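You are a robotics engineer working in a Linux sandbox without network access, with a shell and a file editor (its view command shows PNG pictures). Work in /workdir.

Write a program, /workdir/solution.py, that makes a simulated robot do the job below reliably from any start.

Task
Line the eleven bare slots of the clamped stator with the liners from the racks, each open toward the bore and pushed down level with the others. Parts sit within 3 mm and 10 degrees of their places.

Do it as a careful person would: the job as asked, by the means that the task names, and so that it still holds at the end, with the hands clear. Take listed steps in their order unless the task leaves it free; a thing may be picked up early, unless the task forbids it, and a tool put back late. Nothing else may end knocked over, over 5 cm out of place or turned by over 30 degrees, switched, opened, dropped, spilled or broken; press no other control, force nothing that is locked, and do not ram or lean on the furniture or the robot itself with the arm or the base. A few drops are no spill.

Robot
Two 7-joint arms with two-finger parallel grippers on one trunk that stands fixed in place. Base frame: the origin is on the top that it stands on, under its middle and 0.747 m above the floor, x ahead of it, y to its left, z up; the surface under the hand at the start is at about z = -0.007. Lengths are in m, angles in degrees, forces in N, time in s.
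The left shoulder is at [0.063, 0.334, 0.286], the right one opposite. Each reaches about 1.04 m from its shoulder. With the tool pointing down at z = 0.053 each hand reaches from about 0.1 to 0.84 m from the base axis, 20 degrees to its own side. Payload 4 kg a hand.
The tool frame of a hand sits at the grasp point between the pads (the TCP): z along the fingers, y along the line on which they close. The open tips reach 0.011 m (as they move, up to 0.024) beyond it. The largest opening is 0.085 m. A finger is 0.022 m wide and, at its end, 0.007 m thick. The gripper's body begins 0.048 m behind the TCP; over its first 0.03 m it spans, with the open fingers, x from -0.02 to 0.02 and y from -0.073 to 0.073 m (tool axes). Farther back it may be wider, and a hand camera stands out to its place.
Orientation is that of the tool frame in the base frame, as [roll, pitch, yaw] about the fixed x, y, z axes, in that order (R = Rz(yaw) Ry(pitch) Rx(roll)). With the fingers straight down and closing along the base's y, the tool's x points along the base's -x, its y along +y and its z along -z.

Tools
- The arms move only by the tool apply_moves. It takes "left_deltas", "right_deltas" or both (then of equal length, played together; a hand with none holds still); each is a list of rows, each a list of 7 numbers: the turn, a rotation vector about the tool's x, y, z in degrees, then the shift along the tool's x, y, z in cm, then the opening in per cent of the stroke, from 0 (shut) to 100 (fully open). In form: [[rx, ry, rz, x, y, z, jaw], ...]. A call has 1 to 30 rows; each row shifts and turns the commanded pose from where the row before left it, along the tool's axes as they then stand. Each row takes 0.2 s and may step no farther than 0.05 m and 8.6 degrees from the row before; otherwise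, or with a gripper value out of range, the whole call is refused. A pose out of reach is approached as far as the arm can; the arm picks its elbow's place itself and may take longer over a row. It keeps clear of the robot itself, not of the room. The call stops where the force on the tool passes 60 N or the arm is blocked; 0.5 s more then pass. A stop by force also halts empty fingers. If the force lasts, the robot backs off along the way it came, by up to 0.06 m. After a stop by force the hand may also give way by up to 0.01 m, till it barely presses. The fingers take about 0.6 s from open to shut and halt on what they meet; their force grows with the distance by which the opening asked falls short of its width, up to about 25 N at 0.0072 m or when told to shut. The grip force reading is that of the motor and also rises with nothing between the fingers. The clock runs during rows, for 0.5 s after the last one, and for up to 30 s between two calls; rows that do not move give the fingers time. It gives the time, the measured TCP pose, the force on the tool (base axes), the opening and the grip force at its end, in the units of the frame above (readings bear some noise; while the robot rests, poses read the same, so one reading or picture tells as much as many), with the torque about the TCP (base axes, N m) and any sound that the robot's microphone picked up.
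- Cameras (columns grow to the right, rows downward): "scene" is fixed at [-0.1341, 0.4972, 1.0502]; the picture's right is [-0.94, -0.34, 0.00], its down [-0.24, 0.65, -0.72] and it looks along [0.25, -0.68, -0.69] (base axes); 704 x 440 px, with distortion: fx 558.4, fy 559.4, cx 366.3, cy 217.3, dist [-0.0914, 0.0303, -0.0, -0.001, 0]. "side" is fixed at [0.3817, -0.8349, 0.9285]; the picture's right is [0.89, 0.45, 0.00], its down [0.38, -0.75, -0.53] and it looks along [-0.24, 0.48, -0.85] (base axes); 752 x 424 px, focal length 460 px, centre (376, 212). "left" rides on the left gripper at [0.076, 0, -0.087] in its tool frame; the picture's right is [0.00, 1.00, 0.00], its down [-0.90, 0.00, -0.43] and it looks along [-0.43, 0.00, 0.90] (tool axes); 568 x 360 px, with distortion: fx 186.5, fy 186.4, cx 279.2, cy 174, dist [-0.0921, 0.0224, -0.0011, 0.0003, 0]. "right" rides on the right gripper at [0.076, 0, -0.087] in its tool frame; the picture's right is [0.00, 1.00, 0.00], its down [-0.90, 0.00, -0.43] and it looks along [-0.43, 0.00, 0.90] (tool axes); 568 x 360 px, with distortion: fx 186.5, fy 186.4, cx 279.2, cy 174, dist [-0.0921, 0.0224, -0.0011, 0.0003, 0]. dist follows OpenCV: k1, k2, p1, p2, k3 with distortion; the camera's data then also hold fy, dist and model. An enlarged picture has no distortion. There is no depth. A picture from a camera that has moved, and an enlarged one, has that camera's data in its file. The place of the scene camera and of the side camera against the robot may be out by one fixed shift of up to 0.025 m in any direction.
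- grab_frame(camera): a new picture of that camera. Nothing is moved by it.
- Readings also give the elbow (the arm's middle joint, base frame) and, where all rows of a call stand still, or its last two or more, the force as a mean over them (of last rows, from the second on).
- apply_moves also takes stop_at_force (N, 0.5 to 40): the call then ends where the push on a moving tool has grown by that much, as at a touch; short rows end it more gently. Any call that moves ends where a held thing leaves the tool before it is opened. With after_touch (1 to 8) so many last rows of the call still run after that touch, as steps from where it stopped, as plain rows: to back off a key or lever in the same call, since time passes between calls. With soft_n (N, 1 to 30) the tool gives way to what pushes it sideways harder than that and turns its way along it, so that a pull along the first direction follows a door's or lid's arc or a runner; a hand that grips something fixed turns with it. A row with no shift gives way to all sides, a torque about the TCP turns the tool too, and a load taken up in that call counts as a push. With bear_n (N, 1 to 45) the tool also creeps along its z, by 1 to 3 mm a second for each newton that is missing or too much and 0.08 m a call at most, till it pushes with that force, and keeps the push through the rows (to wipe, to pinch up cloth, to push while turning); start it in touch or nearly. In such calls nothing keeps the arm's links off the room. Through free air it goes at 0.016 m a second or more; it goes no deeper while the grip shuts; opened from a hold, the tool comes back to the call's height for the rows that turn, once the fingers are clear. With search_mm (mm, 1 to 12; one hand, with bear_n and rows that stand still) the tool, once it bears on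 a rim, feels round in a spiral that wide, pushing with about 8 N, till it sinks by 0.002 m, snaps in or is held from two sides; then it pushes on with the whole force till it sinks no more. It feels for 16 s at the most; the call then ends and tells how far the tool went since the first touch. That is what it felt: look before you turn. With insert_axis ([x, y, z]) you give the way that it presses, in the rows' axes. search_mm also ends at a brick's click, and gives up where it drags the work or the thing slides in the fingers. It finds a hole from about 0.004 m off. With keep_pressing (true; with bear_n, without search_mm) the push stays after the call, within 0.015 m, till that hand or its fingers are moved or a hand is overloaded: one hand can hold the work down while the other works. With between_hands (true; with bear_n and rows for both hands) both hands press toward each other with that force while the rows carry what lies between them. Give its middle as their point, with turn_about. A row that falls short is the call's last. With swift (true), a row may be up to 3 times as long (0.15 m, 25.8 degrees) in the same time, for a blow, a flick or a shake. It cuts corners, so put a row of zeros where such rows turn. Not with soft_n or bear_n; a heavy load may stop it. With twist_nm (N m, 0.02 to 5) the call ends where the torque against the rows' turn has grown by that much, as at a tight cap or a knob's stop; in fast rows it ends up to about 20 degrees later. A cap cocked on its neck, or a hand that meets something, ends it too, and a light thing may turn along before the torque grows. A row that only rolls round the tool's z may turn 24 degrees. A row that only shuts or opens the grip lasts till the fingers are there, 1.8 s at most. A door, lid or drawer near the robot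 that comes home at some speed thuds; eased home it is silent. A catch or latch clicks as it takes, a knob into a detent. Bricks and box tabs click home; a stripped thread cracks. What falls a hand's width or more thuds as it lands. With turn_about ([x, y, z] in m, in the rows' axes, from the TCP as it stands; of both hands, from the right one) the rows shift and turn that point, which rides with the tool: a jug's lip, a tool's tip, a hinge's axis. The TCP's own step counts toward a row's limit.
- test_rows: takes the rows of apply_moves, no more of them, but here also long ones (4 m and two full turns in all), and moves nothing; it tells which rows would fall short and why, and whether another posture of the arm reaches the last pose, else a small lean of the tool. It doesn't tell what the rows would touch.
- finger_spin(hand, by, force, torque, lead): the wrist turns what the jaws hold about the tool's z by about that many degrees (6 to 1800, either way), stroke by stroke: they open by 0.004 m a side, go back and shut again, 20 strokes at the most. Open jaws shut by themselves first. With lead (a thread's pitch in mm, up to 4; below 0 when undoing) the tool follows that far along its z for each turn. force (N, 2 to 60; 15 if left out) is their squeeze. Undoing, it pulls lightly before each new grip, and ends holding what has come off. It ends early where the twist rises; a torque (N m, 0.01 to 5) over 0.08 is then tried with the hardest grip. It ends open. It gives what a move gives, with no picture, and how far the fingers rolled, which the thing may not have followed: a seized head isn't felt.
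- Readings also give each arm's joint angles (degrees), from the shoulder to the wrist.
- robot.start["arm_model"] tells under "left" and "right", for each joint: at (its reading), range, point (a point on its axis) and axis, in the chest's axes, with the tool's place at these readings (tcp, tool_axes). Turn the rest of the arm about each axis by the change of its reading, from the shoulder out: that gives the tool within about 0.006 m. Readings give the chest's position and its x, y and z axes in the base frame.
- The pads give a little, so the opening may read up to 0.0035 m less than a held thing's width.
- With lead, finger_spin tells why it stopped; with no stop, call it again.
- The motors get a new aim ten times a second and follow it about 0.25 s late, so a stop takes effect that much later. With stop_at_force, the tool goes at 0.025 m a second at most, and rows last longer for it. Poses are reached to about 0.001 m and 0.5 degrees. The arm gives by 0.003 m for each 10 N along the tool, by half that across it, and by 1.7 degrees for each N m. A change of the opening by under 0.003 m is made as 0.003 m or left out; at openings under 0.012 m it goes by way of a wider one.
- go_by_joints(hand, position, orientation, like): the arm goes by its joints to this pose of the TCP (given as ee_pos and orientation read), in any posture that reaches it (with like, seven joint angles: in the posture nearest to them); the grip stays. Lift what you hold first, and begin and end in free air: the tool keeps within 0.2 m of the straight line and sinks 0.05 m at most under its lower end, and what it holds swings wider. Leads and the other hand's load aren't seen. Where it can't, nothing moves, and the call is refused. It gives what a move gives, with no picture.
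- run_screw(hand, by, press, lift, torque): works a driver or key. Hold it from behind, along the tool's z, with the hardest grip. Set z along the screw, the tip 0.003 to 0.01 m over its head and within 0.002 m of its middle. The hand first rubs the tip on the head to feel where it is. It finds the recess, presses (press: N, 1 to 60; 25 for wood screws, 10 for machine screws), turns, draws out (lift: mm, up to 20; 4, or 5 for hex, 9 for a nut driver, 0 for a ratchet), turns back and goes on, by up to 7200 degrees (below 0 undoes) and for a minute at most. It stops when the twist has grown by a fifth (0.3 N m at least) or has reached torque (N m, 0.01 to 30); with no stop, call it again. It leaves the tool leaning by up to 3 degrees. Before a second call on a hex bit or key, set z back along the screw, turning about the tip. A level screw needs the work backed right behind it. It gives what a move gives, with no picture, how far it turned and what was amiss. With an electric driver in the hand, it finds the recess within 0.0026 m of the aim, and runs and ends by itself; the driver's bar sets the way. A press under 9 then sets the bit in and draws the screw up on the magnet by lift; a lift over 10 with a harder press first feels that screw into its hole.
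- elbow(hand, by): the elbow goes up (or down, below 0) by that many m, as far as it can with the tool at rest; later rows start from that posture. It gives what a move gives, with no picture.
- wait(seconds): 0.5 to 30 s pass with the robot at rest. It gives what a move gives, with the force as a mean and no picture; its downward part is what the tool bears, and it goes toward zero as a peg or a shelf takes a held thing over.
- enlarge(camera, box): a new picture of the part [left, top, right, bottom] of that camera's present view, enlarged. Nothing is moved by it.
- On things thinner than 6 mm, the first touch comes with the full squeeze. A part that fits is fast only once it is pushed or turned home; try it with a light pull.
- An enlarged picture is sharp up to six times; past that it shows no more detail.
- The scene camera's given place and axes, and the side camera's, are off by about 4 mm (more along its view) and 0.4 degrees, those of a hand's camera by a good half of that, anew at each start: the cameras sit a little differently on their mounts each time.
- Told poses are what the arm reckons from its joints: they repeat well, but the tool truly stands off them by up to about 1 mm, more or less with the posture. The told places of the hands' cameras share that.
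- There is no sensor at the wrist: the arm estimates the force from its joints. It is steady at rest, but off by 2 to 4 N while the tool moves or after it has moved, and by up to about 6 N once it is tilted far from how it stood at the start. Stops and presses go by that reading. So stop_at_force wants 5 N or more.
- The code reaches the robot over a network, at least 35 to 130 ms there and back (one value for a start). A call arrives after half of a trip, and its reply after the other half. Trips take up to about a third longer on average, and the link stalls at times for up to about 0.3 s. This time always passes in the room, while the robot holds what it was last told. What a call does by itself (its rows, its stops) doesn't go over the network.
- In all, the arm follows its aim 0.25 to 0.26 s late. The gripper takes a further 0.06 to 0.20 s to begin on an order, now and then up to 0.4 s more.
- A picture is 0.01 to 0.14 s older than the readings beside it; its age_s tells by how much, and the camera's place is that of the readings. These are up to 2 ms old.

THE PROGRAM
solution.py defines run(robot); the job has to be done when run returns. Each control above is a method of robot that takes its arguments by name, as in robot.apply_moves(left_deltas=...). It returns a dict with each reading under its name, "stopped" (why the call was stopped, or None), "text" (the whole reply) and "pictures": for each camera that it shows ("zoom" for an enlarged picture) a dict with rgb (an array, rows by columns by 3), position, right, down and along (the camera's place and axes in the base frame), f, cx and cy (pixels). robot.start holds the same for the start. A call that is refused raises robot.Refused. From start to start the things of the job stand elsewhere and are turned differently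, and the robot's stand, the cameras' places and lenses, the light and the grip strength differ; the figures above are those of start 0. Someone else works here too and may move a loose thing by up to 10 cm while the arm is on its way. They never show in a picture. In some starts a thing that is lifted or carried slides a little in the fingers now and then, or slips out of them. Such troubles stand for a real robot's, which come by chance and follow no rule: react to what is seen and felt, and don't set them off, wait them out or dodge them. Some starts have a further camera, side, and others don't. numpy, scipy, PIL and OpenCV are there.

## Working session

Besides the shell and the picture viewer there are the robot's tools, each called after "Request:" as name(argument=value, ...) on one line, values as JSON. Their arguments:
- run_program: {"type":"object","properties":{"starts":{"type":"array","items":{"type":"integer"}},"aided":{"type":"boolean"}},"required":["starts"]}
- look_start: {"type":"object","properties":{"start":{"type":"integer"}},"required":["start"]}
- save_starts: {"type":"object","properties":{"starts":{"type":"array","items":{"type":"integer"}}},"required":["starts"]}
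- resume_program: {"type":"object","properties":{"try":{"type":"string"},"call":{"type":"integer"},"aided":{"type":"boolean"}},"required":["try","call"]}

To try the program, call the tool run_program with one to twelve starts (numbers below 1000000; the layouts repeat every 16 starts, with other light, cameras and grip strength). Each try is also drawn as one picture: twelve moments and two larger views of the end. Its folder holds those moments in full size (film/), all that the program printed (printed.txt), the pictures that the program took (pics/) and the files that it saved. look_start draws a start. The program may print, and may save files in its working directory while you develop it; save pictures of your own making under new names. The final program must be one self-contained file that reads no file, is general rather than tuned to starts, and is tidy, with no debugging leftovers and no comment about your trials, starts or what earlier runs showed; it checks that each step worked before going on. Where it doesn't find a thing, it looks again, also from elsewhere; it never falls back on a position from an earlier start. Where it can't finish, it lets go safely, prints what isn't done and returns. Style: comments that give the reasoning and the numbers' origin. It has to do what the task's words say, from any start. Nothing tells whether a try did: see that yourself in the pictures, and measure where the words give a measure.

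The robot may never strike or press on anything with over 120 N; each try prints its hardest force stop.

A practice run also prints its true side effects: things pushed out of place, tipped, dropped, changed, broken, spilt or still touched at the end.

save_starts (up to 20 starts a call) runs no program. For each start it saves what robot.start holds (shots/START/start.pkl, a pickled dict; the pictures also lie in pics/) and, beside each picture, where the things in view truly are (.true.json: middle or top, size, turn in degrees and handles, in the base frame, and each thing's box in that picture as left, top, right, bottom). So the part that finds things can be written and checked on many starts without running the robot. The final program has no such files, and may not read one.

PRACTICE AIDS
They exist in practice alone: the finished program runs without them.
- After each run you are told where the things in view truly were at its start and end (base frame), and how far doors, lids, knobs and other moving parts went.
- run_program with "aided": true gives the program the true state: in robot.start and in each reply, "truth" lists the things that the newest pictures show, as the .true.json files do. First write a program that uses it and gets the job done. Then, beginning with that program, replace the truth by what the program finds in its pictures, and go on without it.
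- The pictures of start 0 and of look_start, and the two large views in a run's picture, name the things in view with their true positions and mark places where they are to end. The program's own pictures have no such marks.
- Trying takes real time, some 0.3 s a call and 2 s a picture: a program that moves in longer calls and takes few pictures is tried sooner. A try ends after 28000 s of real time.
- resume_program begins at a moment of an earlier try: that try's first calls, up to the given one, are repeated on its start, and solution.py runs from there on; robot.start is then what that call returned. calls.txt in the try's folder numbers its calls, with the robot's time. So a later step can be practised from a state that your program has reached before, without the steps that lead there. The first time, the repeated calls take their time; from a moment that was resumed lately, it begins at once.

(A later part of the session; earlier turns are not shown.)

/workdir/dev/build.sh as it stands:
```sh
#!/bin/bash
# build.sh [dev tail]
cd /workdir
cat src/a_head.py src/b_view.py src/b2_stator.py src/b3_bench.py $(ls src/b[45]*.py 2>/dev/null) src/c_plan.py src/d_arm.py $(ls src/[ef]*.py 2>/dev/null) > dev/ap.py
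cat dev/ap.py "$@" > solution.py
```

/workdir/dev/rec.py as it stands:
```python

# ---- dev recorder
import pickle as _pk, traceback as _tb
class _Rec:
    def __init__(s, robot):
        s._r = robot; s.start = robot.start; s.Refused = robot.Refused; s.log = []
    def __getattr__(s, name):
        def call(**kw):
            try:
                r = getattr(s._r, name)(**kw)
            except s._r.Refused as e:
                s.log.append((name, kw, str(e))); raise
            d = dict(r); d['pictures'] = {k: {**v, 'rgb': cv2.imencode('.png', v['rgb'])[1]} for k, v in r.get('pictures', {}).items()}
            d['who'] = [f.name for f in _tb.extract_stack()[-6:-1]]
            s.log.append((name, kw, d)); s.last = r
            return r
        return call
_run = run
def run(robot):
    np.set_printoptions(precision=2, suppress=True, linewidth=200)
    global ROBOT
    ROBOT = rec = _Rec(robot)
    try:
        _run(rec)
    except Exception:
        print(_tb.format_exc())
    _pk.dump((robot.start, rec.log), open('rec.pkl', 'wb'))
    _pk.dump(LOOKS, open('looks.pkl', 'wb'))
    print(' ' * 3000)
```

```bash
cd /workdir && cat src/f_line.py; cat dev/drop.py; cat dev/show.sh
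```

```text
# ---------------------------------------------------------------- the job

PICK_OPENING = 18 * MM   # 4 mm to spare beside the liner, and 6 mm to its neighbours in the rack
CARRY = LINER_LENGTH + 28 * MM   # lifted by this, a liner clears the others and the clamps' bolts
HOVER = 0.14   # lifted by this from the bench, a hand and what it holds clear all parts


def grasp(pitch, depth):
    """The tool in the liner's frame, with the pads that deep over it and leaning by pitch."""
    return shift((2 * MM, 0, depth / 2)) @ turn(-pitch * Y) @ shift((depth / 2 - TIP_REACH) * Z)


# Each with its cost (as in Chain.stances): upright and deep holds best and shows the most.
GRASPS = [(grasp(pitch, depth * MM), 3 * abs(pitch) + 3 * (26 - depth))
          for pitch in (0, -10, 10, -20, 20) for depth in (26, 17)]

# One camera judges worst how far out a liner's end is (mm) and how it is twisted (degrees),
# so these are varied where it catches; its drawn-in end takes up the rest.
NUDGES = [(0, 0), (-0.8, 0), (0.8, 0), (0, -4), (0, 4), (-1.7, 0), (1.7, 0)]


def leaflet_order(slot):
    """The middle slot, then its four neighbours, then the rest; each side in one go."""
    step = (abs(slot) > 0) + (abs(slot) > 2)
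    return step, (slot < 0) == (step == 1), abs(slot)


def stray_grasps(stray):
    """Yields openings, each with tool poses that take this fallen liner, the handiest first."""
    axis = stray[:3, 2]
    lying = abs(axis[2]) < 0.9
    # The fingers close level, so an upright liner leaves a choice of two ways across it.
    yaws = [bearing(axis)] if lying else [bearing(stray[:, 0]), bearing(stray[:, 1])]
    # Taken at 45 degrees, a lying liner can be stood up with the hand at 45 degrees too.
    leans = (45, 30, 60, 15, 0) if lying else (0, 20, 40)
    # Squarely about its middle if there is room, else by an end or askew: the pads will align it.
    slants = [(0, 0, 24), *itertools.product((0, -20, 20), (0, -30, 30), [36])]
    for (roll, skew, reach), lean, yaw in itertools.product(slants, leans, yaws):
        points = apply(stray, MM * span(reach, 12)[:, None] * Z)
        # The liner comes to lie 6 to 8 mm above the pads' lowest corner.
        tools = [turn(roll * X) @ turn(tilt * Y) @ shift((np.sign(tilt) * PAD_HALF / 2, 0, 6 * MM - TIP_REACH))
                 for tilt in {lean, -lean}]
        poses = [downward(point, yaw + skew + flip) @ tool for point in points for flip in (0, 180) for tool in tools]
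        width = np.abs(heading(yaw + 90) @ stray[:3, :2]) @ (LINER_DEPTH, LINER_WIDTH)
        for room in (LINER_DEPTH + 14 * MM, width + 8 * MM):
            yield room + 2 * PAD_HALF * np.tan(np.radians(abs(skew))), poses
    if abs(axis[2]) < 0.2:
        # With no room beside it, it can still be moved by both its ends.
        for skew, lean in itertools.product((0, -12, 12), (0, -15, 15, -30, 30)):
            yield STROKE, [downward(stray[:3, 3], yaws[0] + skew + side) @ turn(lean * Y)
                           @ shift((x, 0, 4 * MM - tip_reach(LINER_LENGTH)))
                           for side in (-90, 90) for x in span(8 * MM, 4 * MM)]


class Job(Workplace):
    """Takes the liners from the racks to the slots."""

    def __init__(self, robot):
        super().__init__(robot)
        self.level = set()   # the slots whose liner was felt to be level with the others
        self.lost_at = None   # where a liner last left the fingers other than in its slot

    def stance(self, arm, tool, lowest):
        """The best posture over this tool pose from which the hand can go down to it: (cost, q)."""
        q, cost = arm.chain.stances([raised(tool, height) for height in (CARRY, lowest)],
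                                    self.fixtures(arm), finger_balls(PICK_OPENING))
        return (cost.min(), q[cost.argmin()]) if len(q) else (np.inf, None)

    def plan(self):
        """For each bare slot a liner, with an arm and a lean of the hand that suit both."""
        ways = [(arm, hold, cost) for arm in self.arms for hold, cost in GRASPS]
        slots = sorted(self.bare, key=leaflet_order)
        seats = [seat(self.stator, slot) for slot in slots]
        picks = [[self.stance(arm, liner @ hold, 0) for arm, hold, _ in ways] for liner in self.liners]
        places = [[self.stance(arm, home @ hold, 0.02) for arm, hold, _ in ways] for home in seats]
        cost = np.empty((len(slots), len(picks), len(ways)))
        for i, j, k in np.ndindex(cost.shape):
            # Squared, the way's length pairs each rack with the slots on its own side.
            cost[i, j, k] = (places[i][k][0] + picks[j][k][0] + ways[k][2]
                             + 500 * flat_distance(seats[i][:3, 3], self.liners[j][:3, 3]) ** 2)
        steps = []
        for i, j in zip(*linear_sum_assignment(np.minimum(cost.min(2), 1e6))):
            k = cost[i, j].argmin()
            if np.isfinite(cost[i, j, k]):
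                steps.append((*ways[k][:2], self.liners[j], picks[j][k][1], slots[i], places[i][k][1]))
        return steps

    def pick(self, arm, liner, hold):
        """Lifts the upright liner under the hand; False if it is not there or can't be had."""
        arm.opening = PICK_OPENING
        if not arm.move(raised(liner @ hold, 0.05)):
            return False
        liner, share = locate_standing(arm.look(apply(liner, [(-0.025, -0.05, 0), (0.025, 0.05, 0)])), liner)
        if not (share > 0.42 and arm.move(raised(liner @ hold, 0.034))
                and arm.lift(-0.034, 4 * MM, stop_at_force=8)):
            return False
        arm.grip(0)
        if abs(arm.width - LINER_WIDTH) > 2.5 * MM:
            arm.grip(arm.width + 8 * MM)
            return False
        arm.held = np.linalg.inv(arm.pose) @ liner
        arm.held[1, 3] = 0   # the fingers centre it
        return arm.lift(CARRY, 12 * MM)

    def sight(self, arm, slot, taken):
        """Finds the held liner and its seat in one picture, so that the camera's errors cancel."""
        for step in MM * np.array([3, -6, 3]):
            liner = arm.pose @ taken
            view = arm.look(apply(liner, MM * np.array([(-12, 0, -4), (22, -40, 90), (22, 40, 90)])))
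            liner, liner_share = locate_held(view, liner)
            stator, stator_share = locate_slot(view, self.stator, self.bare, slot, arm.pose, liner)
            if min(liner_share, stator_share) > 0.45:
                arm.held = np.linalg.inv(arm.pose) @ liner
                return seat(stator, slot)
            arm.move(arm.aim @ shift(step * Y))
        raise Setback("a held liner or its slot is not to be seen")

    def insert(self, arm, slot):
        """Puts the held liner half way into the slot, lets go, and gives the pose of its seat."""
        entry, taken = LINER_LENGTH - SEAT_PROUD, arm.held
        home = self.sight(arm, slot, taken)
        for outward, twist in NUDGES:
            if not arm.move(raised(home, entry + 7 * MM) @ np.linalg.inv(arm.held), 5 * MM, stop_at_force=12):
                raise Setback("something is in the way over a slot")
            home = self.sight(arm, slot, taken)
            aim = home @ shift(PINCH + outward * MM * X) @ turn(twist * Z) @ shift(-PINCH)
            arm.settle(raised(aim, entry + 3 * MM) @ np.linalg.inv(arm.held), apply(arm.held, LINER_LENGTH * Z))
            # Slowly through the mouth, then on till the fingertips are 7 mm over the other liners.
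            if (arm.lift(-9 * MM, 1.5 * MM, stop_at_force=6)
                    and arm.lift(home[2, 3] + TIP_REACH + 7 * MM - arm.aim[2, 3], 4 * MM, stop_at_force=12)):
                arm.held = None
                arm.grip(PICK_OPENING)
                self.bare.remove(slot)
                return home
            arm.lift(home[2, 3] + entry + 7 * MM - (arm.pose @ arm.held)[2, 3], 8 * MM)
        raise Setback("a liner does not go into its slot")

    def push_home(self, arm, slot, home):
        """Presses the liner down with the shut fingers, and checks by touch that it is level."""
        arm.lift(0.034)
        arm.grip(0)
        # A leaning fingertip touches with one corner, which is brought over the liner.
        lean = turn_between(home, arm.aim)[1]
        corner = -np.clip(lean / 8, -1, 1) * X
        level = home @ shift(3 * MM * corner) @ turn(lean * Y) @ shift(-PAD_HALF * corner - TIP_REACH * Z)
        arm.move(raised(level, arm.aim[2, 3] - level[2, 3]))
        arm.move(raised(level, 4 * MM), 5 * MM, stop_at_force=20)
        for force in (8, 25):
            # The arm gives 0.3 mm for each newton, so the aim lies that much deeper.
            arm.move(raised(level, -(4.6 + 0.3 * force) * MM), 1.2 * MM, stop_at_force=force)
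            proud = (arm.pose - level)[2, 3]
            if proud < 2 * MM:
                break
        arm.move(raised(level, 0.08))
        if abs(proud) > 3 * MM:
            raise Setback("a liner does not feel level with the others")
        self.level.add(slot)

    def take_up(self, stray):
        """Lifts a fallen liner, and gives the arm that holds it."""
        for opening, poses in stray_grasps(stray):
            with contextlib.suppress(Blocked):
                # The last 9 mm may end on whatever the liner lies on.
                arm = self.go_to_any([raised(pose, HOVER) for pose in poses], None, HOVER - 9 * MM, opening)
                break
        else:
            raise Setback("the fingers cannot get round a fallen liner")
        if not (arm.lift(15 * MM - HOVER, 5 * MM, stop_at_force=10) and arm.lift(-15 * MM, 1.5 * MM, stop_at_force=6)):
            arm.lift(1.5 * MM)
        if not arm.pinch():
            arm.grip(opening)
            self.missed.append(stray[:3, 3])
            raise Setback("the fingers missed a fallen liner", stray[:3, 3])
        # Its two ends are alike: the one toward the hand becomes the upper one.
        if stray[:3, 2] @ arm.pose[:3, 2] < 0:
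            stray = stray @ turn(180 * X)
        arm.held = np.linalg.inv(arm.pose) @ stray @ shift(-LINER_LENGTH / 2 * Z)
        arm.lift(HOVER, 12 * MM)
        return arm

    def free_spots(self, arm):
        """Some places on the bench where this arm has room to set a liner down, and to pick it any way round."""
        spots = apply(self.bench, level_grid(-0.06 * X, (0.2, 0.44), 0.04)).reshape(-1, 3)
        # The room wanted: 0.09 m for the fingers, 0.15 m for the wrist 0.16 m up, and 0.3 m to
        # the arm's own foot, as it hardly gets its hand down nearer than that.
        lacks = (0.09 - nearest(self.parts(), spots), 0.15 - nearest(self.fixtures(), spots + 0.16 * Z),
                 (0.3 - flat_distance(spots, arm.chain.foot)) / 2)
        cost = 20 * np.max(lacks, 0).clip(0) + flat_distance(spots, arm.chain.foot)
        return spots[np.argsort(cost)][:16:2]

    def put_down(self, arm):
        """Sets the held liner down by touch: upright on the free bench, else flat there, else where it is."""
        spots = self.free_spots(arm)
        x, y, z = arm.held[:3, 2]
        upright = -np.degrees(np.arctan2(x, z))
        ends = apply(arm.held, [0 * Z, LINER_LENGTH * Z])
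        extremes = [*ends, *[(side * PAD_HALF, 0, tip_reach(arm.width)) for side in (-1, 1)]]
        for lean in (upright, upright - np.copysign(90, upright)) if abs(y) < 0.7 else (0,):
            tool = turn(lean * Y) @ shift(-ends.mean(0))
            height = apply(tool, extremes)[:, 2].max() + HOVER
            with contextlib.suppress(Blocked):
                self.go_to_any([downward(spot + height * Z, yaw) @ tool for spot in spots for yaw in range(0, 360, 45)],
                               [arm], HOVER - 16 * MM)
                arm.lift(16 * MM - HOVER, 15 * MM)
                break
        arm.lift(self.bench[2, 3] - 8 * MM - apply(arm.aim, extremes)[:, 2].min(), 1.2 * MM, stop_at_force=5)
        self.lost_at, arm.held = apply(arm.pose, ends.mean(0)), None
        arm.grip(min(arm.width + 16 * MM, STROKE))
        arm.lift(HOVER, 12 * MM)

    def retrieve(self):
        """Stands a fallen liner up on the free bench, from where it can be picked like the others."""
        for _ in range(4):
            stray = self.find_stray(self.stator[:3, 3] if self.lost_at is None else self.lost_at)
            place = stray[:3, 3]
            if abs(stray[2, 2]) > 0.97 and nearest(self.parts(), place) > 0.045 and self.find_upright(place):
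                return
            self.put_down(self.take_up(stray))
            if self.find_upright(self.lost_at):
                return
        raise Setback("a fallen liner does not stay upright")

    def line_slots(self):
        for arm, hold, liner, over_liner, slot, over_slot in self.plan():
            self.make_way(arm, [over_liner, over_slot])
            self.travel(arm, over_liner)
            self.liners = [other for other in self.liners if other is not liner]
            if not self.pick(arm, liner, hold):
                self.missed.append(liner[:3, 3])
                raise Setback("a liner could not be picked where it was seen", liner[:3, 3])
            self.travel(arm, over_slot)
            self.push_home(arm, slot, self.insert(arm, slot))
        self.missed += [liner[:3, 3] for liner in self.liners]   # no arm gets at these

    def level_the_rest(self):
        """Pushes down the liners that went in by themselves, or did not feel level."""
        for slot in set(SLOTS_TO_LINE) - set(self.bare) - self.level:
            home = seat(self.stator, slot)
            arm = self.go_to_any([raised(home @ hold, CARRY) for hold, _ in GRASPS], depth=CARRY - 0.02)
            self.push_home(arm, slot, home)

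    @contextlib.contextmanager
    def bearing_setbacks(self):
        """After a setback, tells of it and gets the hands empty and clear of the work."""
        try:
            yield
        except Setback as setback:
            print(f"Setback: {setback}.")
            if setback.place is not None:
                self.lost_at = setback.place
            for arm in self.arms:
                with contextlib.suppress(Setback):
                    arm.lift(max(0, 0.2 - arm.aim[2, 3]), 12 * MM)
                    if arm.held is not None:
                        self.put_down(arm)
                        self.spots.append(self.lost_at)

    def work(self):
        """Looks at everything afresh, lines what can be lined, and looks at the result."""
        if self.stator is None:
            self.find_stator()
        self.find_leaflet()
        self.find_bare_slots()
        self.find_liners()
        # One that is out of reach now may be had once the racks are empty.
        with self.bearing_setbacks():
            while len(self.liners) < len(self.bare):
                self.retrieve()
        self.line_slots()
        self.find_bare_slots()
        self.level_the_rest()

    def unfinished(self):
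        return len(SLOTS_TO_LINE) - len(self.level - set(self.bare))


def run(robot):
    job, idle_rounds = Job(robot), 0
    fewest = job.unfinished()
    while job.unfinished() and idle_rounds < 4:
        with job.bearing_setbacks():
            job.work()
        fewest, idle_rounds = (job.unfinished(), 0) if job.unfinished() < fewest else (fewest, idle_rounds + 1)
    if job.stator is not None:
        with contextlib.suppress(Blocked):
            job.watch(job.stator[:3, 3], 0.45)   # hands well clear of the work
    if job.unfinished():
        print(f"Not done: {job.unfinished()} of the slots still without a liner that is level with the others.")
    else:
        print("All slots are lined.")

# ---- dev: practise the recovery by letting go of some liners on the way
_travel, _count = Job.travel, [0]
def travel(self, arm, q):
    if arm.held is not None and _inspect.stack()[1].function == 'line_slots':
        _count[0] += 1
        if _count[0] in (2, 6, 10):
            t = min(1, np.random.default_rng(int(abs(arm.pose[0, 3]) * 1e5)).uniform(0.45, 1.25)); a = arm.joints
            with contextlib.suppress(Blocked): _travel(self, arm, a + max(0, t - .15) * (q - a))
            arm.held = None; arm.opening = 0.016
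            arm.move(arm.chain.frames((a + t * (q - a))[None])[0][0], 10 * MM)
            raise Setback('practice drop', arm.pose[:3, 3])
    _travel(self, arm, q)
Job.travel = travel
for d in /workdir/runs/$1*; do echo "== $(basename $d)"; grep -v -E '^(   held|   share|   lined|   push|left|right| *$)' $d/printed.txt | sed 's/array//g' | cut -c1-${2:-190}; done
```

```bash
cd /workdir && dev/build.sh dev/tr.py dev/drop.py dev/rec.py && python -c "import ast;ast.parse(open('solution.py').read())"
```

```text
(no output)
```

Request:
run_program(starts=[42,43,47,12], aided=true)

```text
start 42: the program ran to its end; ended at 1934 s after 925 calls; force stops 0; side effects: none; picture: runs/022_start42/film.png
truly, at the start (base frame, m): short slot liner middle [0.279, 0.206, 0.04], turned -102.0 degrees; short slot liner middle [0.272, 0.175, 0.04], turned -102.0 degrees; short slot liner middle [0.266, 0.144, 0.04], turned -102.0 degrees; short slot liner middle [0.26, 0.112, 0.04], turned -102.0 degrees; short slot liner middle [0.253, 0.081, 0.04], turned -102.0 degrees; short slot liner middle [0.247, 0.049, 0.04], turned -102.0 degrees; short slot liner middle [0.245, -0.329, 0.04], turned -107.0 degrees; short slot liner middle [0.235, -0.36, 0.04], turned -107.0 degrees; short slot liner middle [0.226, -0.391, 0.04], turned -107.0 degrees; short slot liner middle [0.217, -0.421, 0.04], turned -107.0 degrees; short slot liner middle [0.207, -0.452, 0.04], turned -107.0 degrees; lining leaflet middle [0.492, -0.058, 0.126], turned -94.0 degrees; short liner rack middle [0.226, -0.391, 0.009], turned -107.0 degrees; long liner rack middle [0.263, 0.128, 0.009], turned -102.0 degrees
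truly, at the end (base frame, m): short slot liner middle [0.285, -0.051, 0.044], turned -19.0 degrees; short slot liner middle [0.31, -0.068, 0.044], turned -50.0 degrees; short slot liner middle [0.319, -0.08, 0.044], turned -64.0 degrees; short slot liner middle [0.323, -0.094, 0.044], turned -80.0 degrees; short slot liner middle [0.299, -0.057, 0.044], turned -34.0 degrees; short slot liner middle [0.323, -0.109, 0.044], turned -93.0 degrees; short slot liner middle [0.276, -0.161, 0.044], turned -169.0 degrees; short slot liner middle [0.314, -0.138, 0.044], turned -124.0 degrees; short slot liner middle [0.303, -0.149, 0.044], turned -138.0 degrees; short slot liner middle [0.291, -0.157, 0.044], turned -155.0 degrees; short slot liner middle [0.32, -0.124, 0.044], turned -108.0 degrees; lining leaflet middle [0.493, -0.058, 0.126], turned -94.0 degrees

start 43: the program ran to its end; ended at 1122 s after 561 calls; force stops 0; side effects: none; picture: runs/022_start43/film.png
truly, at the start (base frame, m): short slot liner middle [0.038, 0.112, 0.04], turned -30.0 degrees; short slot liner middle [0.066, 0.096, 0.04], turned -30.0 degrees; short slot liner middle [0.094, 0.08, 0.04], turned -30.0 degrees; short slot liner middle [0.121, 0.064, 0.04], turned -30.0 degrees; short slot liner middle [0.149, 0.048, 0.04], turned -30.0 degrees; short slot liner middle [0.177, 0.032, 0.04], turned -30.0 degrees; short slot liner middle [0.392, -0.277, 0.04], turned -59.0 degrees; short slot liner middle [0.409, -0.304, 0.04], turned -59.0 degrees; short slot liner middle [0.425, -0.332, 0.04], turned -59.0 degrees; short slot liner middle [0.442, -0.359, 0.04], turned -59.0 degrees; short slot liner middle [0.458, -0.387, 0.04], turned -59.0 degrees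; lining leaflet middle [0.476, 0.027, 0.127], turned -31.0 degrees; short liner rack middle [0.425, -0.332, 0.009], turned -59.0 degrees
truly, at the end (base frame, m): short slot liner middle [0.237, -0.111, 0.044], turned 33.0 degrees; short slot liner middle [0.251, -0.105, 0.044], turned 18.0 degrees; short slot liner middle [0.265, -0.102, 0.044], turned 3.0 degrees; short slot liner middle [0.279, -0.103, 0.044], turned -12.0 degrees; short slot liner middle [0.319, -0.186, 0.044], turned 64.0 degrees; short slot liner middle [0.307, -0.117, 0.044], turned -42.0 degrees; short slot liner middle [0.294, -0.109, 0.044], turned -28.0 degrees; short slot liner middle [0.316, -0.129, 0.044], turned -55.0 degrees; short slot liner middle [0.323, -0.143, 0.044], turned -72.0 degrees; short slot liner middle [0.325, -0.157, 0.044], turned -89.0 degrees; short slot liner middle [0.324, -0.172, 0.044], turned -102.0 degrees; yellow capacitor middle [-0.142, 0.297, 0.032], turned -42.0 degrees; red fibre washer middle [-0.175, 0.26, 0.012], turned -42.0 degrees

start 47: the program ran to its end; ended at 1189 s after 603 calls; force stops 0; side effects: none; picture: runs/022_start47/film.png
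truly, at the start (base frame, m): short slot liner middle [0.206, 0.231, 0.04], turned -119.0 degrees; short slot liner middle [0.19, 0.203, 0.04], turned -119.0 degrees; short slot liner middle [0.174, 0.175, 0.04], turned -119.0 degrees; short slot liner middle [0.158, 0.147, 0.04], turned -119.0 degrees; short slot liner middle [0.143, 0.12, 0.04], turned -119.0 degrees; short slot liner middle [0.127, 0.092, 0.04], turned -119.0 degrees; short slot liner middle [0.333, -0.268, 0.04], turned -103.0 degrees; short slot liner middle [0.326, -0.299, 0.04], turned -103.0 degrees; short slot liner middle [0.318, -0.33, 0.04], turned -103.0 degrees; short slot liner middle [0.311, -0.361, 0.04], turned -103.0 degrees; short slot liner middle [0.303, -0.392, 0.04], turned -103.0 degrees; lining leaflet middle [0.488, -0.073, 0.126], turned -85.0 degrees; short liner rack middle [0.318, -0.33, 0.009], turned -103.0 degrees; long liner rack middle [0.166, 0.161, 0.009], turned -119.0 degrees
truly, at the end (base frame, m): short slot liner middle [0.265, -0.059, 0.044], turned -27.0 degrees; short slot liner middle [0.277, -0.068, 0.044], turned -42.0 degrees; short slot liner middle [0.25, -0.055, 0.044], turned -15.0 degrees; short slot liner middle [0.286, -0.079, 0.044], turned -57.0 degrees; short slot liner middle [0.281, -0.149, 0.044], turned 48.0 degrees; short slot liner middle [0.296, -0.108, 0.044], turned -87.0 degrees; short slot liner middle [0.293, -0.093, 0.044], turned -72.0 degrees; short slot liner middle [0.295, -0.123, 0.044], turned -102.0 degrees; short slot liner middle [0.269, -0.159, 0.044], turned 31.0 degrees; short slot liner middle [0.29, -0.137, 0.044], turned -117.0 degrees; short slot liner middle [0.256, -0.165, 0.044], turned -164.0 degrees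; lining leaflet middle [0.488, -0.073, 0.126], turned -85.0 degrees

start 12: the program ran to its end; ended at 1748 s after 868 calls; force stops 0; side effects: none; picture: runs/022_start12/film.png
truly, at the start (base frame, m): short slot liner middle [0.226, 0.222, 0.039], turned -86.0 degrees; short slot liner middle [0.228, 0.19, 0.039], turned -86.0 degrees; short slot liner middle [0.23, 0.158, 0.039], turned -86.0 degrees; short slot liner middle [0.232, 0.126, 0.039], turned -86.0 degrees; short slot liner middle [0.234, 0.094, 0.039], turned -86.0 degrees; short slot liner middle [0.236, 0.062, 0.039], turned -86.0 degrees; short slot liner middle [0.269, -0.294, 0.039], turned -77.0 degrees; short slot liner middle [0.276, -0.325, 0.039], turned -77.0 degrees; short slot liner middle [0.283, -0.356, 0.039], turned -77.0 degrees; short slot liner middle [0.291, -0.387, 0.039], turned -77.0 degrees; short slot liner middle [0.298, -0.419, 0.039], turned -77.0 degrees; lining leaflet middle [0.511, -0.149, 0.126], turned -76.0 degrees; short liner rack middle [0.283, -0.356, 0.008], turned -77.0 degrees
truly, at the end (base frame, m): short slot liner middle [0.282, -0.033, 0.043], turned -14.0 degrees; short slot liner middle [0.309, -0.047, 0.043], turned -43.0 degrees; short slot liner middle [0.299, -0.138, 0.043], turned -151.0 degrees; short slot liner middle [0.324, -0.073, 0.043], turned -73.0 degrees; short slot liner middle [0.296, -0.038, 0.043], turned -29.0 degrees; short slot liner middle [0.327, -0.087, 0.043], turned -87.0 degrees; short slot liner middle [0.318, -0.059, 0.043], turned -58.0 degrees; short slot liner middle [0.311, -0.129, 0.043], turned -133.0 degrees; short slot liner middle [0.325, -0.103, 0.043], turned 77.0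 degrees; short slot liner middle [0.319, -0.116, 0.043], turned -119.0 degrees; short slot liner middle [0.286, -0.144, 0.043], turned -161.0 degrees; lining leaflet middle [0.511, -0.15, 0.126], turned -76.0 degrees
```

```bash
cd /workdir && dev/show.sh 022 120 | grep -v -E 'slid|stray [0-9]+ [0-9] 0\.[012]|thud' | head -120
```

```text
== 022_start12
   !! 0 1.5 move<lift<sight_stator<find_stator None [-0.7, -0.7, 0.4] 0.0852 [ -0.9   0.2 -17.5] 
Setback: practice drop.
  stray 88 4 0.35 [342.04  -3.43  15.83] tilt 48.5 (([-1.04, -0.57, -4.83]), 90)
  stray 98 4 0.46 [341.4   -5.55  10.98] tilt 90.0 (([-0.4 ,  1.55,  0.02]), 90)
  stray 109 4 0.43 [340.13  -4.18  13.44] tilt 90.0 (([ 0.87,  0.18, -2.44]), 90)
  stray 117 4 0.46 [339.86  -5.3   12.16] tilt 90.0 (([ 1.14,  1.3 , -1.16]), 90)
  stray 125 4 0.43 [ 276.1  -290.65   72.29] tilt 47.1 (([ -7.1 ,  -3.35, -33.29]), 0)
  stray 141 4 0.35 [55.27 35.58 78.66] tilt 21.6 (([176.73,  90.42, -39.66]), 0)
  stray 163 4 0.33 [ 488.6  -376.25   38.11] tilt 9.4 (([-190.6 ,  -42.75,    0.89]), 0)
  took 181 left 0.0172 15.0 [0.97 0.   0.26]
   !! 184 357.3 move<lift<put_down<g stopped in row 16 (left hand): the force on the tool changed by  [-1.1, -0.5, 0.8] 
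  put 186 15.0 [0.1  0.24 0.01]
  stray 202 4 0.8 [358.56 155.26  -0.99] tilt 90.0 (([ 0.44, -0.26, -2.01]), 90)
  stray 210 4 0.97 [358.79 154.92  -1.86] tilt 90.0 (([ 0.21,  0.08, -1.14]), 90)
   !! 214 419.2 move<lift<take_up<g stopped in row 11 (left hand): the force on the tool changed by  [-0.7, -2.0, 1.8] 0
  took 217 left 0.0168 45.0 [ 0.71 -0.    0.71]
   !! 220 440.6 move<lift<put_down<g stopped in row 17 (left hand): the force on the tool changed by  [0.6, -2.2, 2.4] 0
  put 222 45.0 [0.06 0.4  0.04]
   !! 255 503.4 take_posture<travel<travel<line_slots stopped (right hand): the held thing left the tool; the commande [
Setback: a liner slipped out of the fingers.
  stray 283 4 0.64 [364.88  14.33   2.  ] tilt 90.0 (([ 3.12,  0.67, -0.  ]), 90)
  stray 291 4 0.77 [364.36  13.75  -3.71] tilt 90.0 (([3.64, 1.25, 5.71]), 90)
   !! 296 588.8 move<lift<take_up<g stopped in row 11 (right hand): the force on the tool changed by [-0.7, 0.9, 3.1] 0.
  took 300 right 0.0088 45.0 [-0.71  0.    0.7 ]
   !! 304 613.7 move<lift<put_down<g stopped in row 16 (right hand): the force on the tool changed by [0.8, 1.7, 3.5] 0.
  put 306 45.0 [ 0.14 -0.36  0.04]
  stray 322 4 0.94 [ 456.12 -456.92    0.3 ] tilt 90.0 (([ 1.88, -0.08, -3.3 ]), 90)
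  stray 330 4 0.98 [ 456.23 -457.01    0.17] tilt 90.0 (([ 1.77,  0.01, -3.17]), 90)
   !! 334 674.7 move<lift<take_up<g stopped in row 11 (right hand): the force on the tool changed by [0.6, 1.8, 2.9] 0.0
  took 337 right 0.0164 30.0 [ 0.87 -0.    0.5 ]
   !! 340 689.3 move<lift<put_down<g stopped in row 15 (right hand): the force on the tool changed by [-1.4, 1.6, 1.8] 0
  put 342 30.0 [ 0.14 -0.36  0.01]
  stray 358 4 0.91 [ 420.12 -446.84   -0.77] tilt 90.0 (([ 1.88, -0.16, -2.23]), 90)
  stray 366 4 1.0 [ 420.31 -446.55   -0.59] tilt 90.0 (([ 1.69, -0.45, -2.41]), 90)
  took 372 right 0.0164 45.0 [-0.7  -0.    0.71]
   !! 375 768.4 move<lift<put_down<g stopped in row 15 (right hand): the force on the tool changed by [0.7, -0.1, 3.6] 0
  put 377 45.0 [ 0.06 -0.4   0.04]
Setback: practice drop.
  stray 441 4 0.81 [ 378.13 -171.81    6.4 ] tilt 77.0 (([ 0.87,  0.81, -1.4 ]), 101)
  stray 449 4 0.96 [ 377.04 -171.95    3.09] tilt 78.5 (([1.96, 0.95, 1.91]), 101)
   !! 453 920.2 move<lift<take_up<g stopped in row 5 (right hand): the force on the tool changed by  [0.6, 1.3, 3.2] 0.0
Setback: the fingers missed a fallen liner.
Setback: practice drop.
  stray 571 4 0.81 [ 352.21 -254.73    0.83] tilt 90.0 (([0.79, 1.73, 1.17]), 90)
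  stray 579 4 0.92 [ 352.04 -253.43    2.18] tilt 90.0 (([ 0.96,  0.43, -0.18]), 90)
  took 586 right 0.0092 45.0 [ 0.71 -0.    0.71]
   !! 590 1190.6 move<lift<put_down<g stopped in row 18 (right hand): the force on the tool changed by [-0.9, -0.6, 1.3]
  put 592 45.0 [ 0.1  -0.4   0.04]
  stray 616 3 0.3 [ 116.15 -377.06   35.99] tilt 12.3 (([ 265.85, -108.94,   -4.99]), 0)
  stray 628 4 0.81 [ 376.52 -177.85    6.15] tilt 76.8 (([ 0.48,  1.85, -1.15]), 102)
  stray 636 4 0.97 [ 375.13 -177.8     3.78] tilt 78.4 (([1.87, 1.8 , 1.22]), 102)
   !! 640 1311.8 move<lift<take_up<g stopped in row 6 (right hand): the force on the tool changed by  [-0.1, 0.5, 3.3] 0
   !! 643 1315.4 grip<pinch<take_up<g stopped in row 2 (right hand): the held thing left the tool; the [0.7, 0.2, 2.0] 0
Setback: the fingers missed a fallen liner.
  stray 780 4 0.77 [ 386.12 -163.48   -3.54] tilt 90.0 (([0.88, 1.48, 0.54]), 90)
  stray 789 4 0.89 [ 385.51 -163.25   -1.13] tilt 90.0 (([ 1.49,  1.25, -1.87]), 90)
  took 796 left 0.0164 15.0 [0.97 0.   0.26]
   !! 801 1606.2 move<lift<put_down<g stopped in row 15 (left hand): the force on the tool changed by  [-2.0, 2.8, 2.2] 
  put 803 15.0 [0.14 0.32 0.01]
  stray 819 4 0.87 [397.11 234.49  -0.25] tilt 90.0 (([ 0.89, -0.49, -2.75]), 90)
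  stray 827 4 0.98 [397.08 234.52  -0.43] tilt 90.0 (([ 0.92, -0.52, -2.57]), 90)
  took 835 right 0.0164 45.0 [ 0.71 -0.    0.71]
   !! 839 1695.1 move<lift<put_down<g stopped in row 15 (right hand): the force on the tool changed by [-0.2, 0.5, 1.9] 
  put 841 45.0 [ 0.06 -0.4   0.04]
All slots are lined.
== 022_start42
Setback: practice drop.
  stray 83 4 0.77 [376.65 -60.57   0.89] tilt 90.0 (([ 0.35,  1.57, -2.89]), 90)
  stray 92 4 0.93 [376.53 -58.51   0.47] tilt 90.0 (([ 0.47, -0.49, -2.47]), 90)
  took 99 left 0.0749 0.0 [ 0.01 -1.    0.  ]
   !! 103 202.8 move<lift<put_down<g stopped in row 15 (left hand): the force on the tool changed by  [0.6, 1.2, 0.2] 0.
  put 105 0.0 [0.14 0.4  0.01]
  stray 121 4 0.8 [438.38 283.26  -0.82] tilt 90.0 (([-0.38,  1.74, -1.18]), 90)
  stray 129 4 0.97 [438.29 283.76  -1.11] tilt 90.0 (([-0.29,  1.24, -0.89]), 90)
   !! 133 267.2 move<lift<take_up<g stopped in row 11 (left hand): the force on the tool changed by  [-2.0, -1.3, 1.7] 0
  took 136 left 0.0167 45.0 [0.71 0.   0.71]
   !! 148 291.2 move<lift<put_down<g stopped in row 4 (left hand): the held thing left the tool; the  [-1.2, 0.2, -0.7] 
Setback: a liner slipped out of the fingers.
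Setback: no free way for the right arm.
  stray 180 4 0.78 [ 345.57 -500.04    0.27] tilt 90.0 (([-0.57,  0.04, -2.27]), 90)
  stray 188 4 0.95 [ 345.48 -500.27   -0.83] tilt 90.0 (([-0.48,  0.27, -1.17]), 90)
   !! 193 395.2 move<lift<take_up<g None [-2.5, 1.0, 3.4] 0.0324 [ 0.1 -0.1  3.1] 
   !! 196 400.9 move<lift<take_up<g None [-1.5, -0.8, -0.9] 0.0167 [ 0.2 -0.9 -3.9] 
  took 196 left 0.0167 45.0 [0.7  0.   0.71]
   !! 200 415.9 move<lift<put_down<g stopped in row 17 (left hand): the force on the tool changed by  [1.7, 3.4, -1.6] 0
  put 202 44.0 [0.06 0.4  0.04]
   !! 269 535.5 move<lift<insert<line_slots stopped in row 4 (right hand): the force on the tool changed by  [0.6, 1.4, 
Setback: practice drop.
  stray 318 4 0.84 [ 352.47 -269.3     3.99] tilt 90.0 (([-0.47, -0.7 , -0.99]), 90)
  stray 326 4 0.84 [ 351.59 -269.22    2.73] tilt 90.0 (([ 0.41, -0.78,  0.27]), 90)
  took 333 right 0.0092 30.0 [0.87 0.   0.5 ]
   !! 336 666.8 move<lift<put_down<g stopped in row 16 (right hand): the force on the tool changed by [0.9, 1.6, 0.0] 0.
  put 338 30.0 [ 0.14 -0.36  0.01]
  stray 354 4 0.79 [ 376.49 -474.32   -0.36] tilt 90.0 (([-0.49, -0.68,  3.36]), 90)
  stray 362 4 0.84 [ 376.52 -474.89    1.42] tilt 90.0 (([-0.52, -0.11,  1.58]), 90)
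  took 369 right 0.0092 45.0 [-0.71  0.    0.71]
   !! 370 744.0 take_posture<travel<travel<go_to_any stopped (right hand): the held thing left the tool; the commande [2
Setback: a liner slipped out of the fingers.
Setback: practice drop.
  stray 481 4 0.77 [365.9   64.17   6.96] tilt 90.0 (([-1.9 ,  1.83, -3.96]), 90)
  stray 490 4 0.8 [363.32  65.24   1.99] tilt 90.0 (([0.68, 0.76, 1.01]), 90)
  took 498 right 0.0092 45.0 [0.71 0.   0.7 ]
   !! 511 1005.3 move<lift<put_down<g stopped in row 3 (right hand): the force on the tool changed by  [0.8, -0.5, 2.4] 
  put 513 45.0 [ 0.14 -0.36  0.02]
  stray 530 4 0.74 [ 361.93 -495.52   -0.25] tilt 90.0 (([ 0.07, -0.48, -1.75]), 90)
  stray 538 4 0.96 [ 362.43 -496.11   -0.32] tilt 90.0 (([-0.43,  0.11, -1.68]), 90)
   !! 542 1076.4 move<lift<take_up<g None [-1.4, -0.4, 1.9] 0.032 [ 0.8 -1.5  3.1] 
   !! 544 1078.7 grip<pinch<take_up<g None [-1.4, -1.3, -1.9] 0.014 [-1.2  2.  -3.6] 
Setback: the fingers missed a fallen liner.
  stray 626 4 0.8 [ 392.56 -475.06    1.9 ] tilt 90.0 (([-1.56,  0.06, -3.9 ]), 90)
  stray 634 4 0.93 [ 392.14 -474.37   -0.28] tilt 90.0 (([-1.14, -0.63, -1.72]), 90)
   !! 638 1270.2 move<lift<take_up<g stopped in row 11 (right hand): the force on the tool changed by [-0.1, -1.6, 0.2] 
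  took 641 right 0.0167 45.0 [-0.71  0.    0.71]
   !! 647 1294.1 move<lift<put_down<g stopped in row 18 (right hand): the force on the tool changed by [1.5, -0.7, -1.4]
  put 649 45.0 [0.06 0.4  0.04]
  stray 660 4 0.3 [438.98 167.28  33.97] tilt 21.7 (([-80.98, 123.72,  -1.97]), 180)
  stray 679 4 0.36 [349.6  294.75  26.53] tilt 1.5 (([ 8.4 , -3.75,  5.47]), 180)
  stray 714 4 0.31 [209.13  -0.9   34.49] tilt 30.5 (([ 75.87, -50.1 ,   9.51]), 0)
  stray 744 4 0.32 [ 321.55 -207.01   34.92] tilt 18.3 (([-30.55,  50.01,   9.08]), 0)
```

View /workdir/runs/022_start47/film.png

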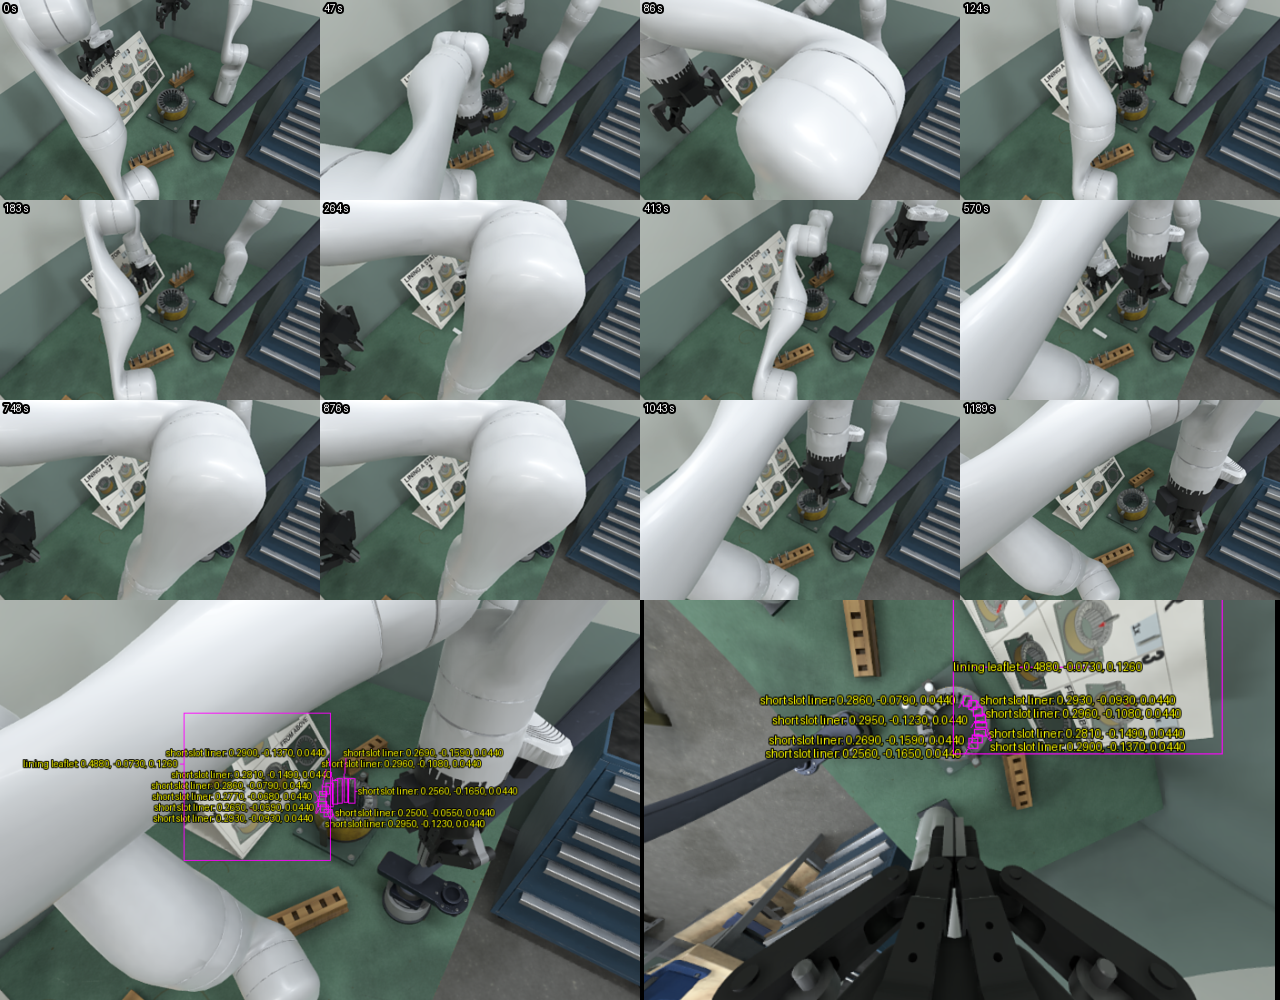

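```bash
cd /workdir && dev/show.sh 022 120 | grep -v -E 'slid|stray [0-9]+ [0-9] 0\.[012]|thud' | sed -n '121,200p'
```

```text
  stray 753 4 0.45 [ 319.56 -204.38   36.4 ] tilt 23.9 (([-28.56,  47.38,   7.6 ]), 0)
  stray 770 4 0.77 [ 362.28 -496.17    0.61] tilt 90.0 (([-0.28,  0.17, -2.61]), 90)
  stray 778 4 0.96 [ 361.86 -496.08   -0.33] tilt 90.0 (([ 0.14,  0.08, -1.67]), 90)
   !! 784 1633.0 grip<pinch<take_up<g None [-1.3, 2.1, 3.9] 0.0167 [2.  0.  3.1] 
   !! 785 1636.0 move<lift<take_up<g None [-1.5, -0.9, -1.2] 0.0167 [-2.3 -0.4 -3.9] 
  took 785 left 0.0167 45.0 [0.7  0.   0.71]
   !! 791 1657.5 move<lift<put_down<g stopped in row 17 (left hand): the force on the tool changed by  [1.1, 2.6, -2.5] 
  put 793 45.0 [-0.1   0.24  0.04]
   !! 828 1737.9 take_posture<travel<travel<line_slots stopped (right hand): the held thing left the tool; the commande 
Setback: a liner slipped out of the fingers.
  stray 868 4 0.72 [327.35  -4.9   11.78] tilt 90.0 (([ 0.65,  0.9 , -1.78]), 90)
  stray 878 4 0.86 [327.09  -4.99  10.77] tilt 90.0 (([ 0.91,  0.99, -0.77]), 90)
  took 886 right 0.0173 45.0 [0.71 0.   0.7 ]
   !! 890 1869.5 move<lift<put_down<g stopped in row 19 (right hand): the force on the tool changed by [1.5, 1.1, 0.9] 0
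  put 892 45.0 [-0.14  0.24  0.04]
All slots are lined.
== 022_start43
   !! 36 77.5 move<lift<pick<g stopped in row 5 (left hand): the held thing left the tool; the  [0.0, -0.4, -0.6] 0.0 [ 
Setback: a liner slipped out of the fingers.
Setback: practice drop.
  stray 113 4 0.69 [306.35 -29.32   0.26] tilt 90.0 (([ 0.65,  0.32, -2.26]), 90)
  stray 122 4 0.95 [306.66 -28.34   1.1 ] tilt 90.0 (([ 0.34, -0.66, -3.1 ]), 90)
  took 129 left 0.0168 15.0 [0.97 0.01 0.26]
   !! 133 263.5 move<lift<put_down<g stopped in row 15 (left hand): the force on the tool changed by  [0.4, 0.4, 2.3] 0.
  put 135 15.0 [-0.26  0.28  0.01]
  stray 157 4 0.76 [-115.53 -167.3    -0.09] tilt 90.0 (([ 0.53,  0.3 , -1.91]), 90)
  stray 171 4 0.96 [-114.94 -166.39   -1.56] tilt 90.0 (([-0.06, -0.61, -0.44]), 90)
   !! 175 383.6 move<lift<take_up<g stopped in row 11 (right hand): the force on the tool changed by [-1.5, -2.4, 1.6] 0
  took 178 right 0.0168 45.0 [-0.71 -0.    0.71]
   !! 184 409.7 move<lift<put_down<g stopped in row 17 (right hand): the force on the tool changed by [-1.5, -0.8, 2.6] 
  put 186 45.0 [-0.18 -0.4   0.04]
Setback: practice drop.
  stray 300 4 0.81 [ 444.16 -219.8     1.74] tilt 90.0 (([-0.16, -0.2 ,  1.26]), 90)
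  stray 308 4 0.81 [ 444.56 -219.2     3.92] tilt 90.0 (([-0.56, -0.8 , -0.92]), 90)
  took 315 right 0.0092 45.0 [-0.71  0.    0.71]
   !! 318 675.2 move<lift<put_down<g stopped in row 17 (right hand): the force on the tool changed by [-0.9, 1.0, 1.7] 0
  put 320 45.0 [ 0.1  -0.24  0.04]
Setback: practice drop.
  stray 440 4 0.78 [ 453.59 -258.42    7.02] tilt 82.2 (([-0.59, -0.58,  0.98]), 83)
  stray 448 4 0.82 [ 453.03 -258.69    7.53] tilt 90.0 (([-0.03, -0.31,  0.47]), 83)
  took 455 right 0.0092 45.0 [-0.71 -0.    0.71]
   !! 458 942.1 move<lift<put_down<g stopped in row 18 (right hand): the force on the tool changed by [-0.4, 0.7, 1.5] 0
  put 460 45.0 [-0.18 -0.4   0.04]
All slots are lined.
== 022_start47
Setback: practice drop.
  stray 85 4 0.79 [332.9  -43.23  10.66] tilt 69.2 (([-0.9 ,  0.23, -3.66]), 105)
  stray 94 4 0.89 [332.61 -42.78   8.25] tilt 73.4 (([-0.61, -0.22, -1.25]), 105)
   !! 99 191.9 move<lift<take_up<g None [0.7, 0.4, 4.2] 0.0325 [ 0.  -0.2  3.2] 
  took 102 left 0.0177 15.0 [-1.    0.    0.03]
   !! 105 206.3 move<lift<put_down<g stopped in row 16 (left hand): the force on the tool changed by  [1.3, 0.0, 2.0] 0.
  put 107 2.0 [0.06 0.2  0.  ]
  stray 125 4 0.76 [289.06  91.68  -1.59] tilt 90.0 (([-0.06,  0.32, -0.41]), 90)
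  stray 134 4 0.97 [289.87  92.26  -0.16] tilt 90.0 (([-0.87, -0.26, -1.84]), 90)
   !! 138 277.2 move<lift<take_up<g stopped in row 11 (right hand): the force on the tool changed by [2.3, -0.9, 2.0] 0.
  took 141 right 0.0167 45.0 [0.71 0.   0.71]
   !! 145 300.4 move<lift<put_down<g stopped in row 18 (right hand): the force on the tool changed by [0.5, 0.8, -0.8] 0
  put 147 45.0 [ 0.14 -0.32  0.04]
Setback: practice drop.
  stray 259 4 0.82 [ 366.86 -173.7     0.29] tilt 90.0 (([-0.86, -0.3 , -2.29]), 90)
  stray 267 4 0.93 [ 366.94 -173.89   -0.32] tilt 90.0 (([-0.94, -0.11, -1.68]), 90)
  took 273 right 0.0167 15.0 [ 0.97 -0.    0.26]
   !! 277 554.0 move<lift<put_down<g stopped in row 17 (right hand): the force on the tool changed by [0.9, -0.1, -0.1] 
  put 279 15.0 [0.06 0.2  0.01]
  stray 295 4 0.83 [289.67  91.68  -0.43] tilt 90.0 (([-0.67,  0.32, -1.57]), 90)
  stray 303 4 0.98 [289.12  92.01   1.16] tilt 90.0 (([-0.12, -0.01, -3.16]), 90)
  took 311 right 0.0167 45.0 [ 0.71 -0.    0.71]
   !! 315 636.9 move<lift<put_down<g stopped in row 18 (right hand): the force on the tool changed by [3.1, -0.6, 2.3] 0
  put 317 45.0 [0.14 0.4  0.01]
  stray 335 4 0.7 [358.66 295.24  -0.09] tilt 90.0 (([ 0.34,  0.76, -1.91]), 90)
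  stray 343 4 0.92 [358.38 295.08  -0.38] tilt 90.0 (([ 0.62,  0.92, -1.62]), 90)
  took 351 right 0.0167 45.0 [ 0.7  -0.    0.71]
   !! 356 734.8 move<lift<put_down<g stopped in row 16 (right hand): the force on the tool changed by [0.1, 0.5, -0.9] 0
  put 358 45.0 [-0.1  -0.44  0.04]
Setback: practice drop.
  stray 478 4 0.74 [ 261.82 -269.81    0.78] tilt 90.0 (([ 1.18, -0.19, -2.78]), 90)
  stray 489 4 0.96 [ 262.91 -270.01   -1.03] tilt 90.0 (([ 0.09,  0.01, -0.97]), 90)
   !! 493 988.0 move<lift<take_up<g stopped in row 11 (right hand): the force on the tool changed by [0.2, 0.8, 0.6] 0.0
  took 496 right 0.0167 45.0 [ 0.71 -0.    0.7 ]
   !! 503 1007.4 move<lift<put_down<g stopped in row 16 (right hand): the force on the tool changed by [0.1, 0.8, -2.0] 
```

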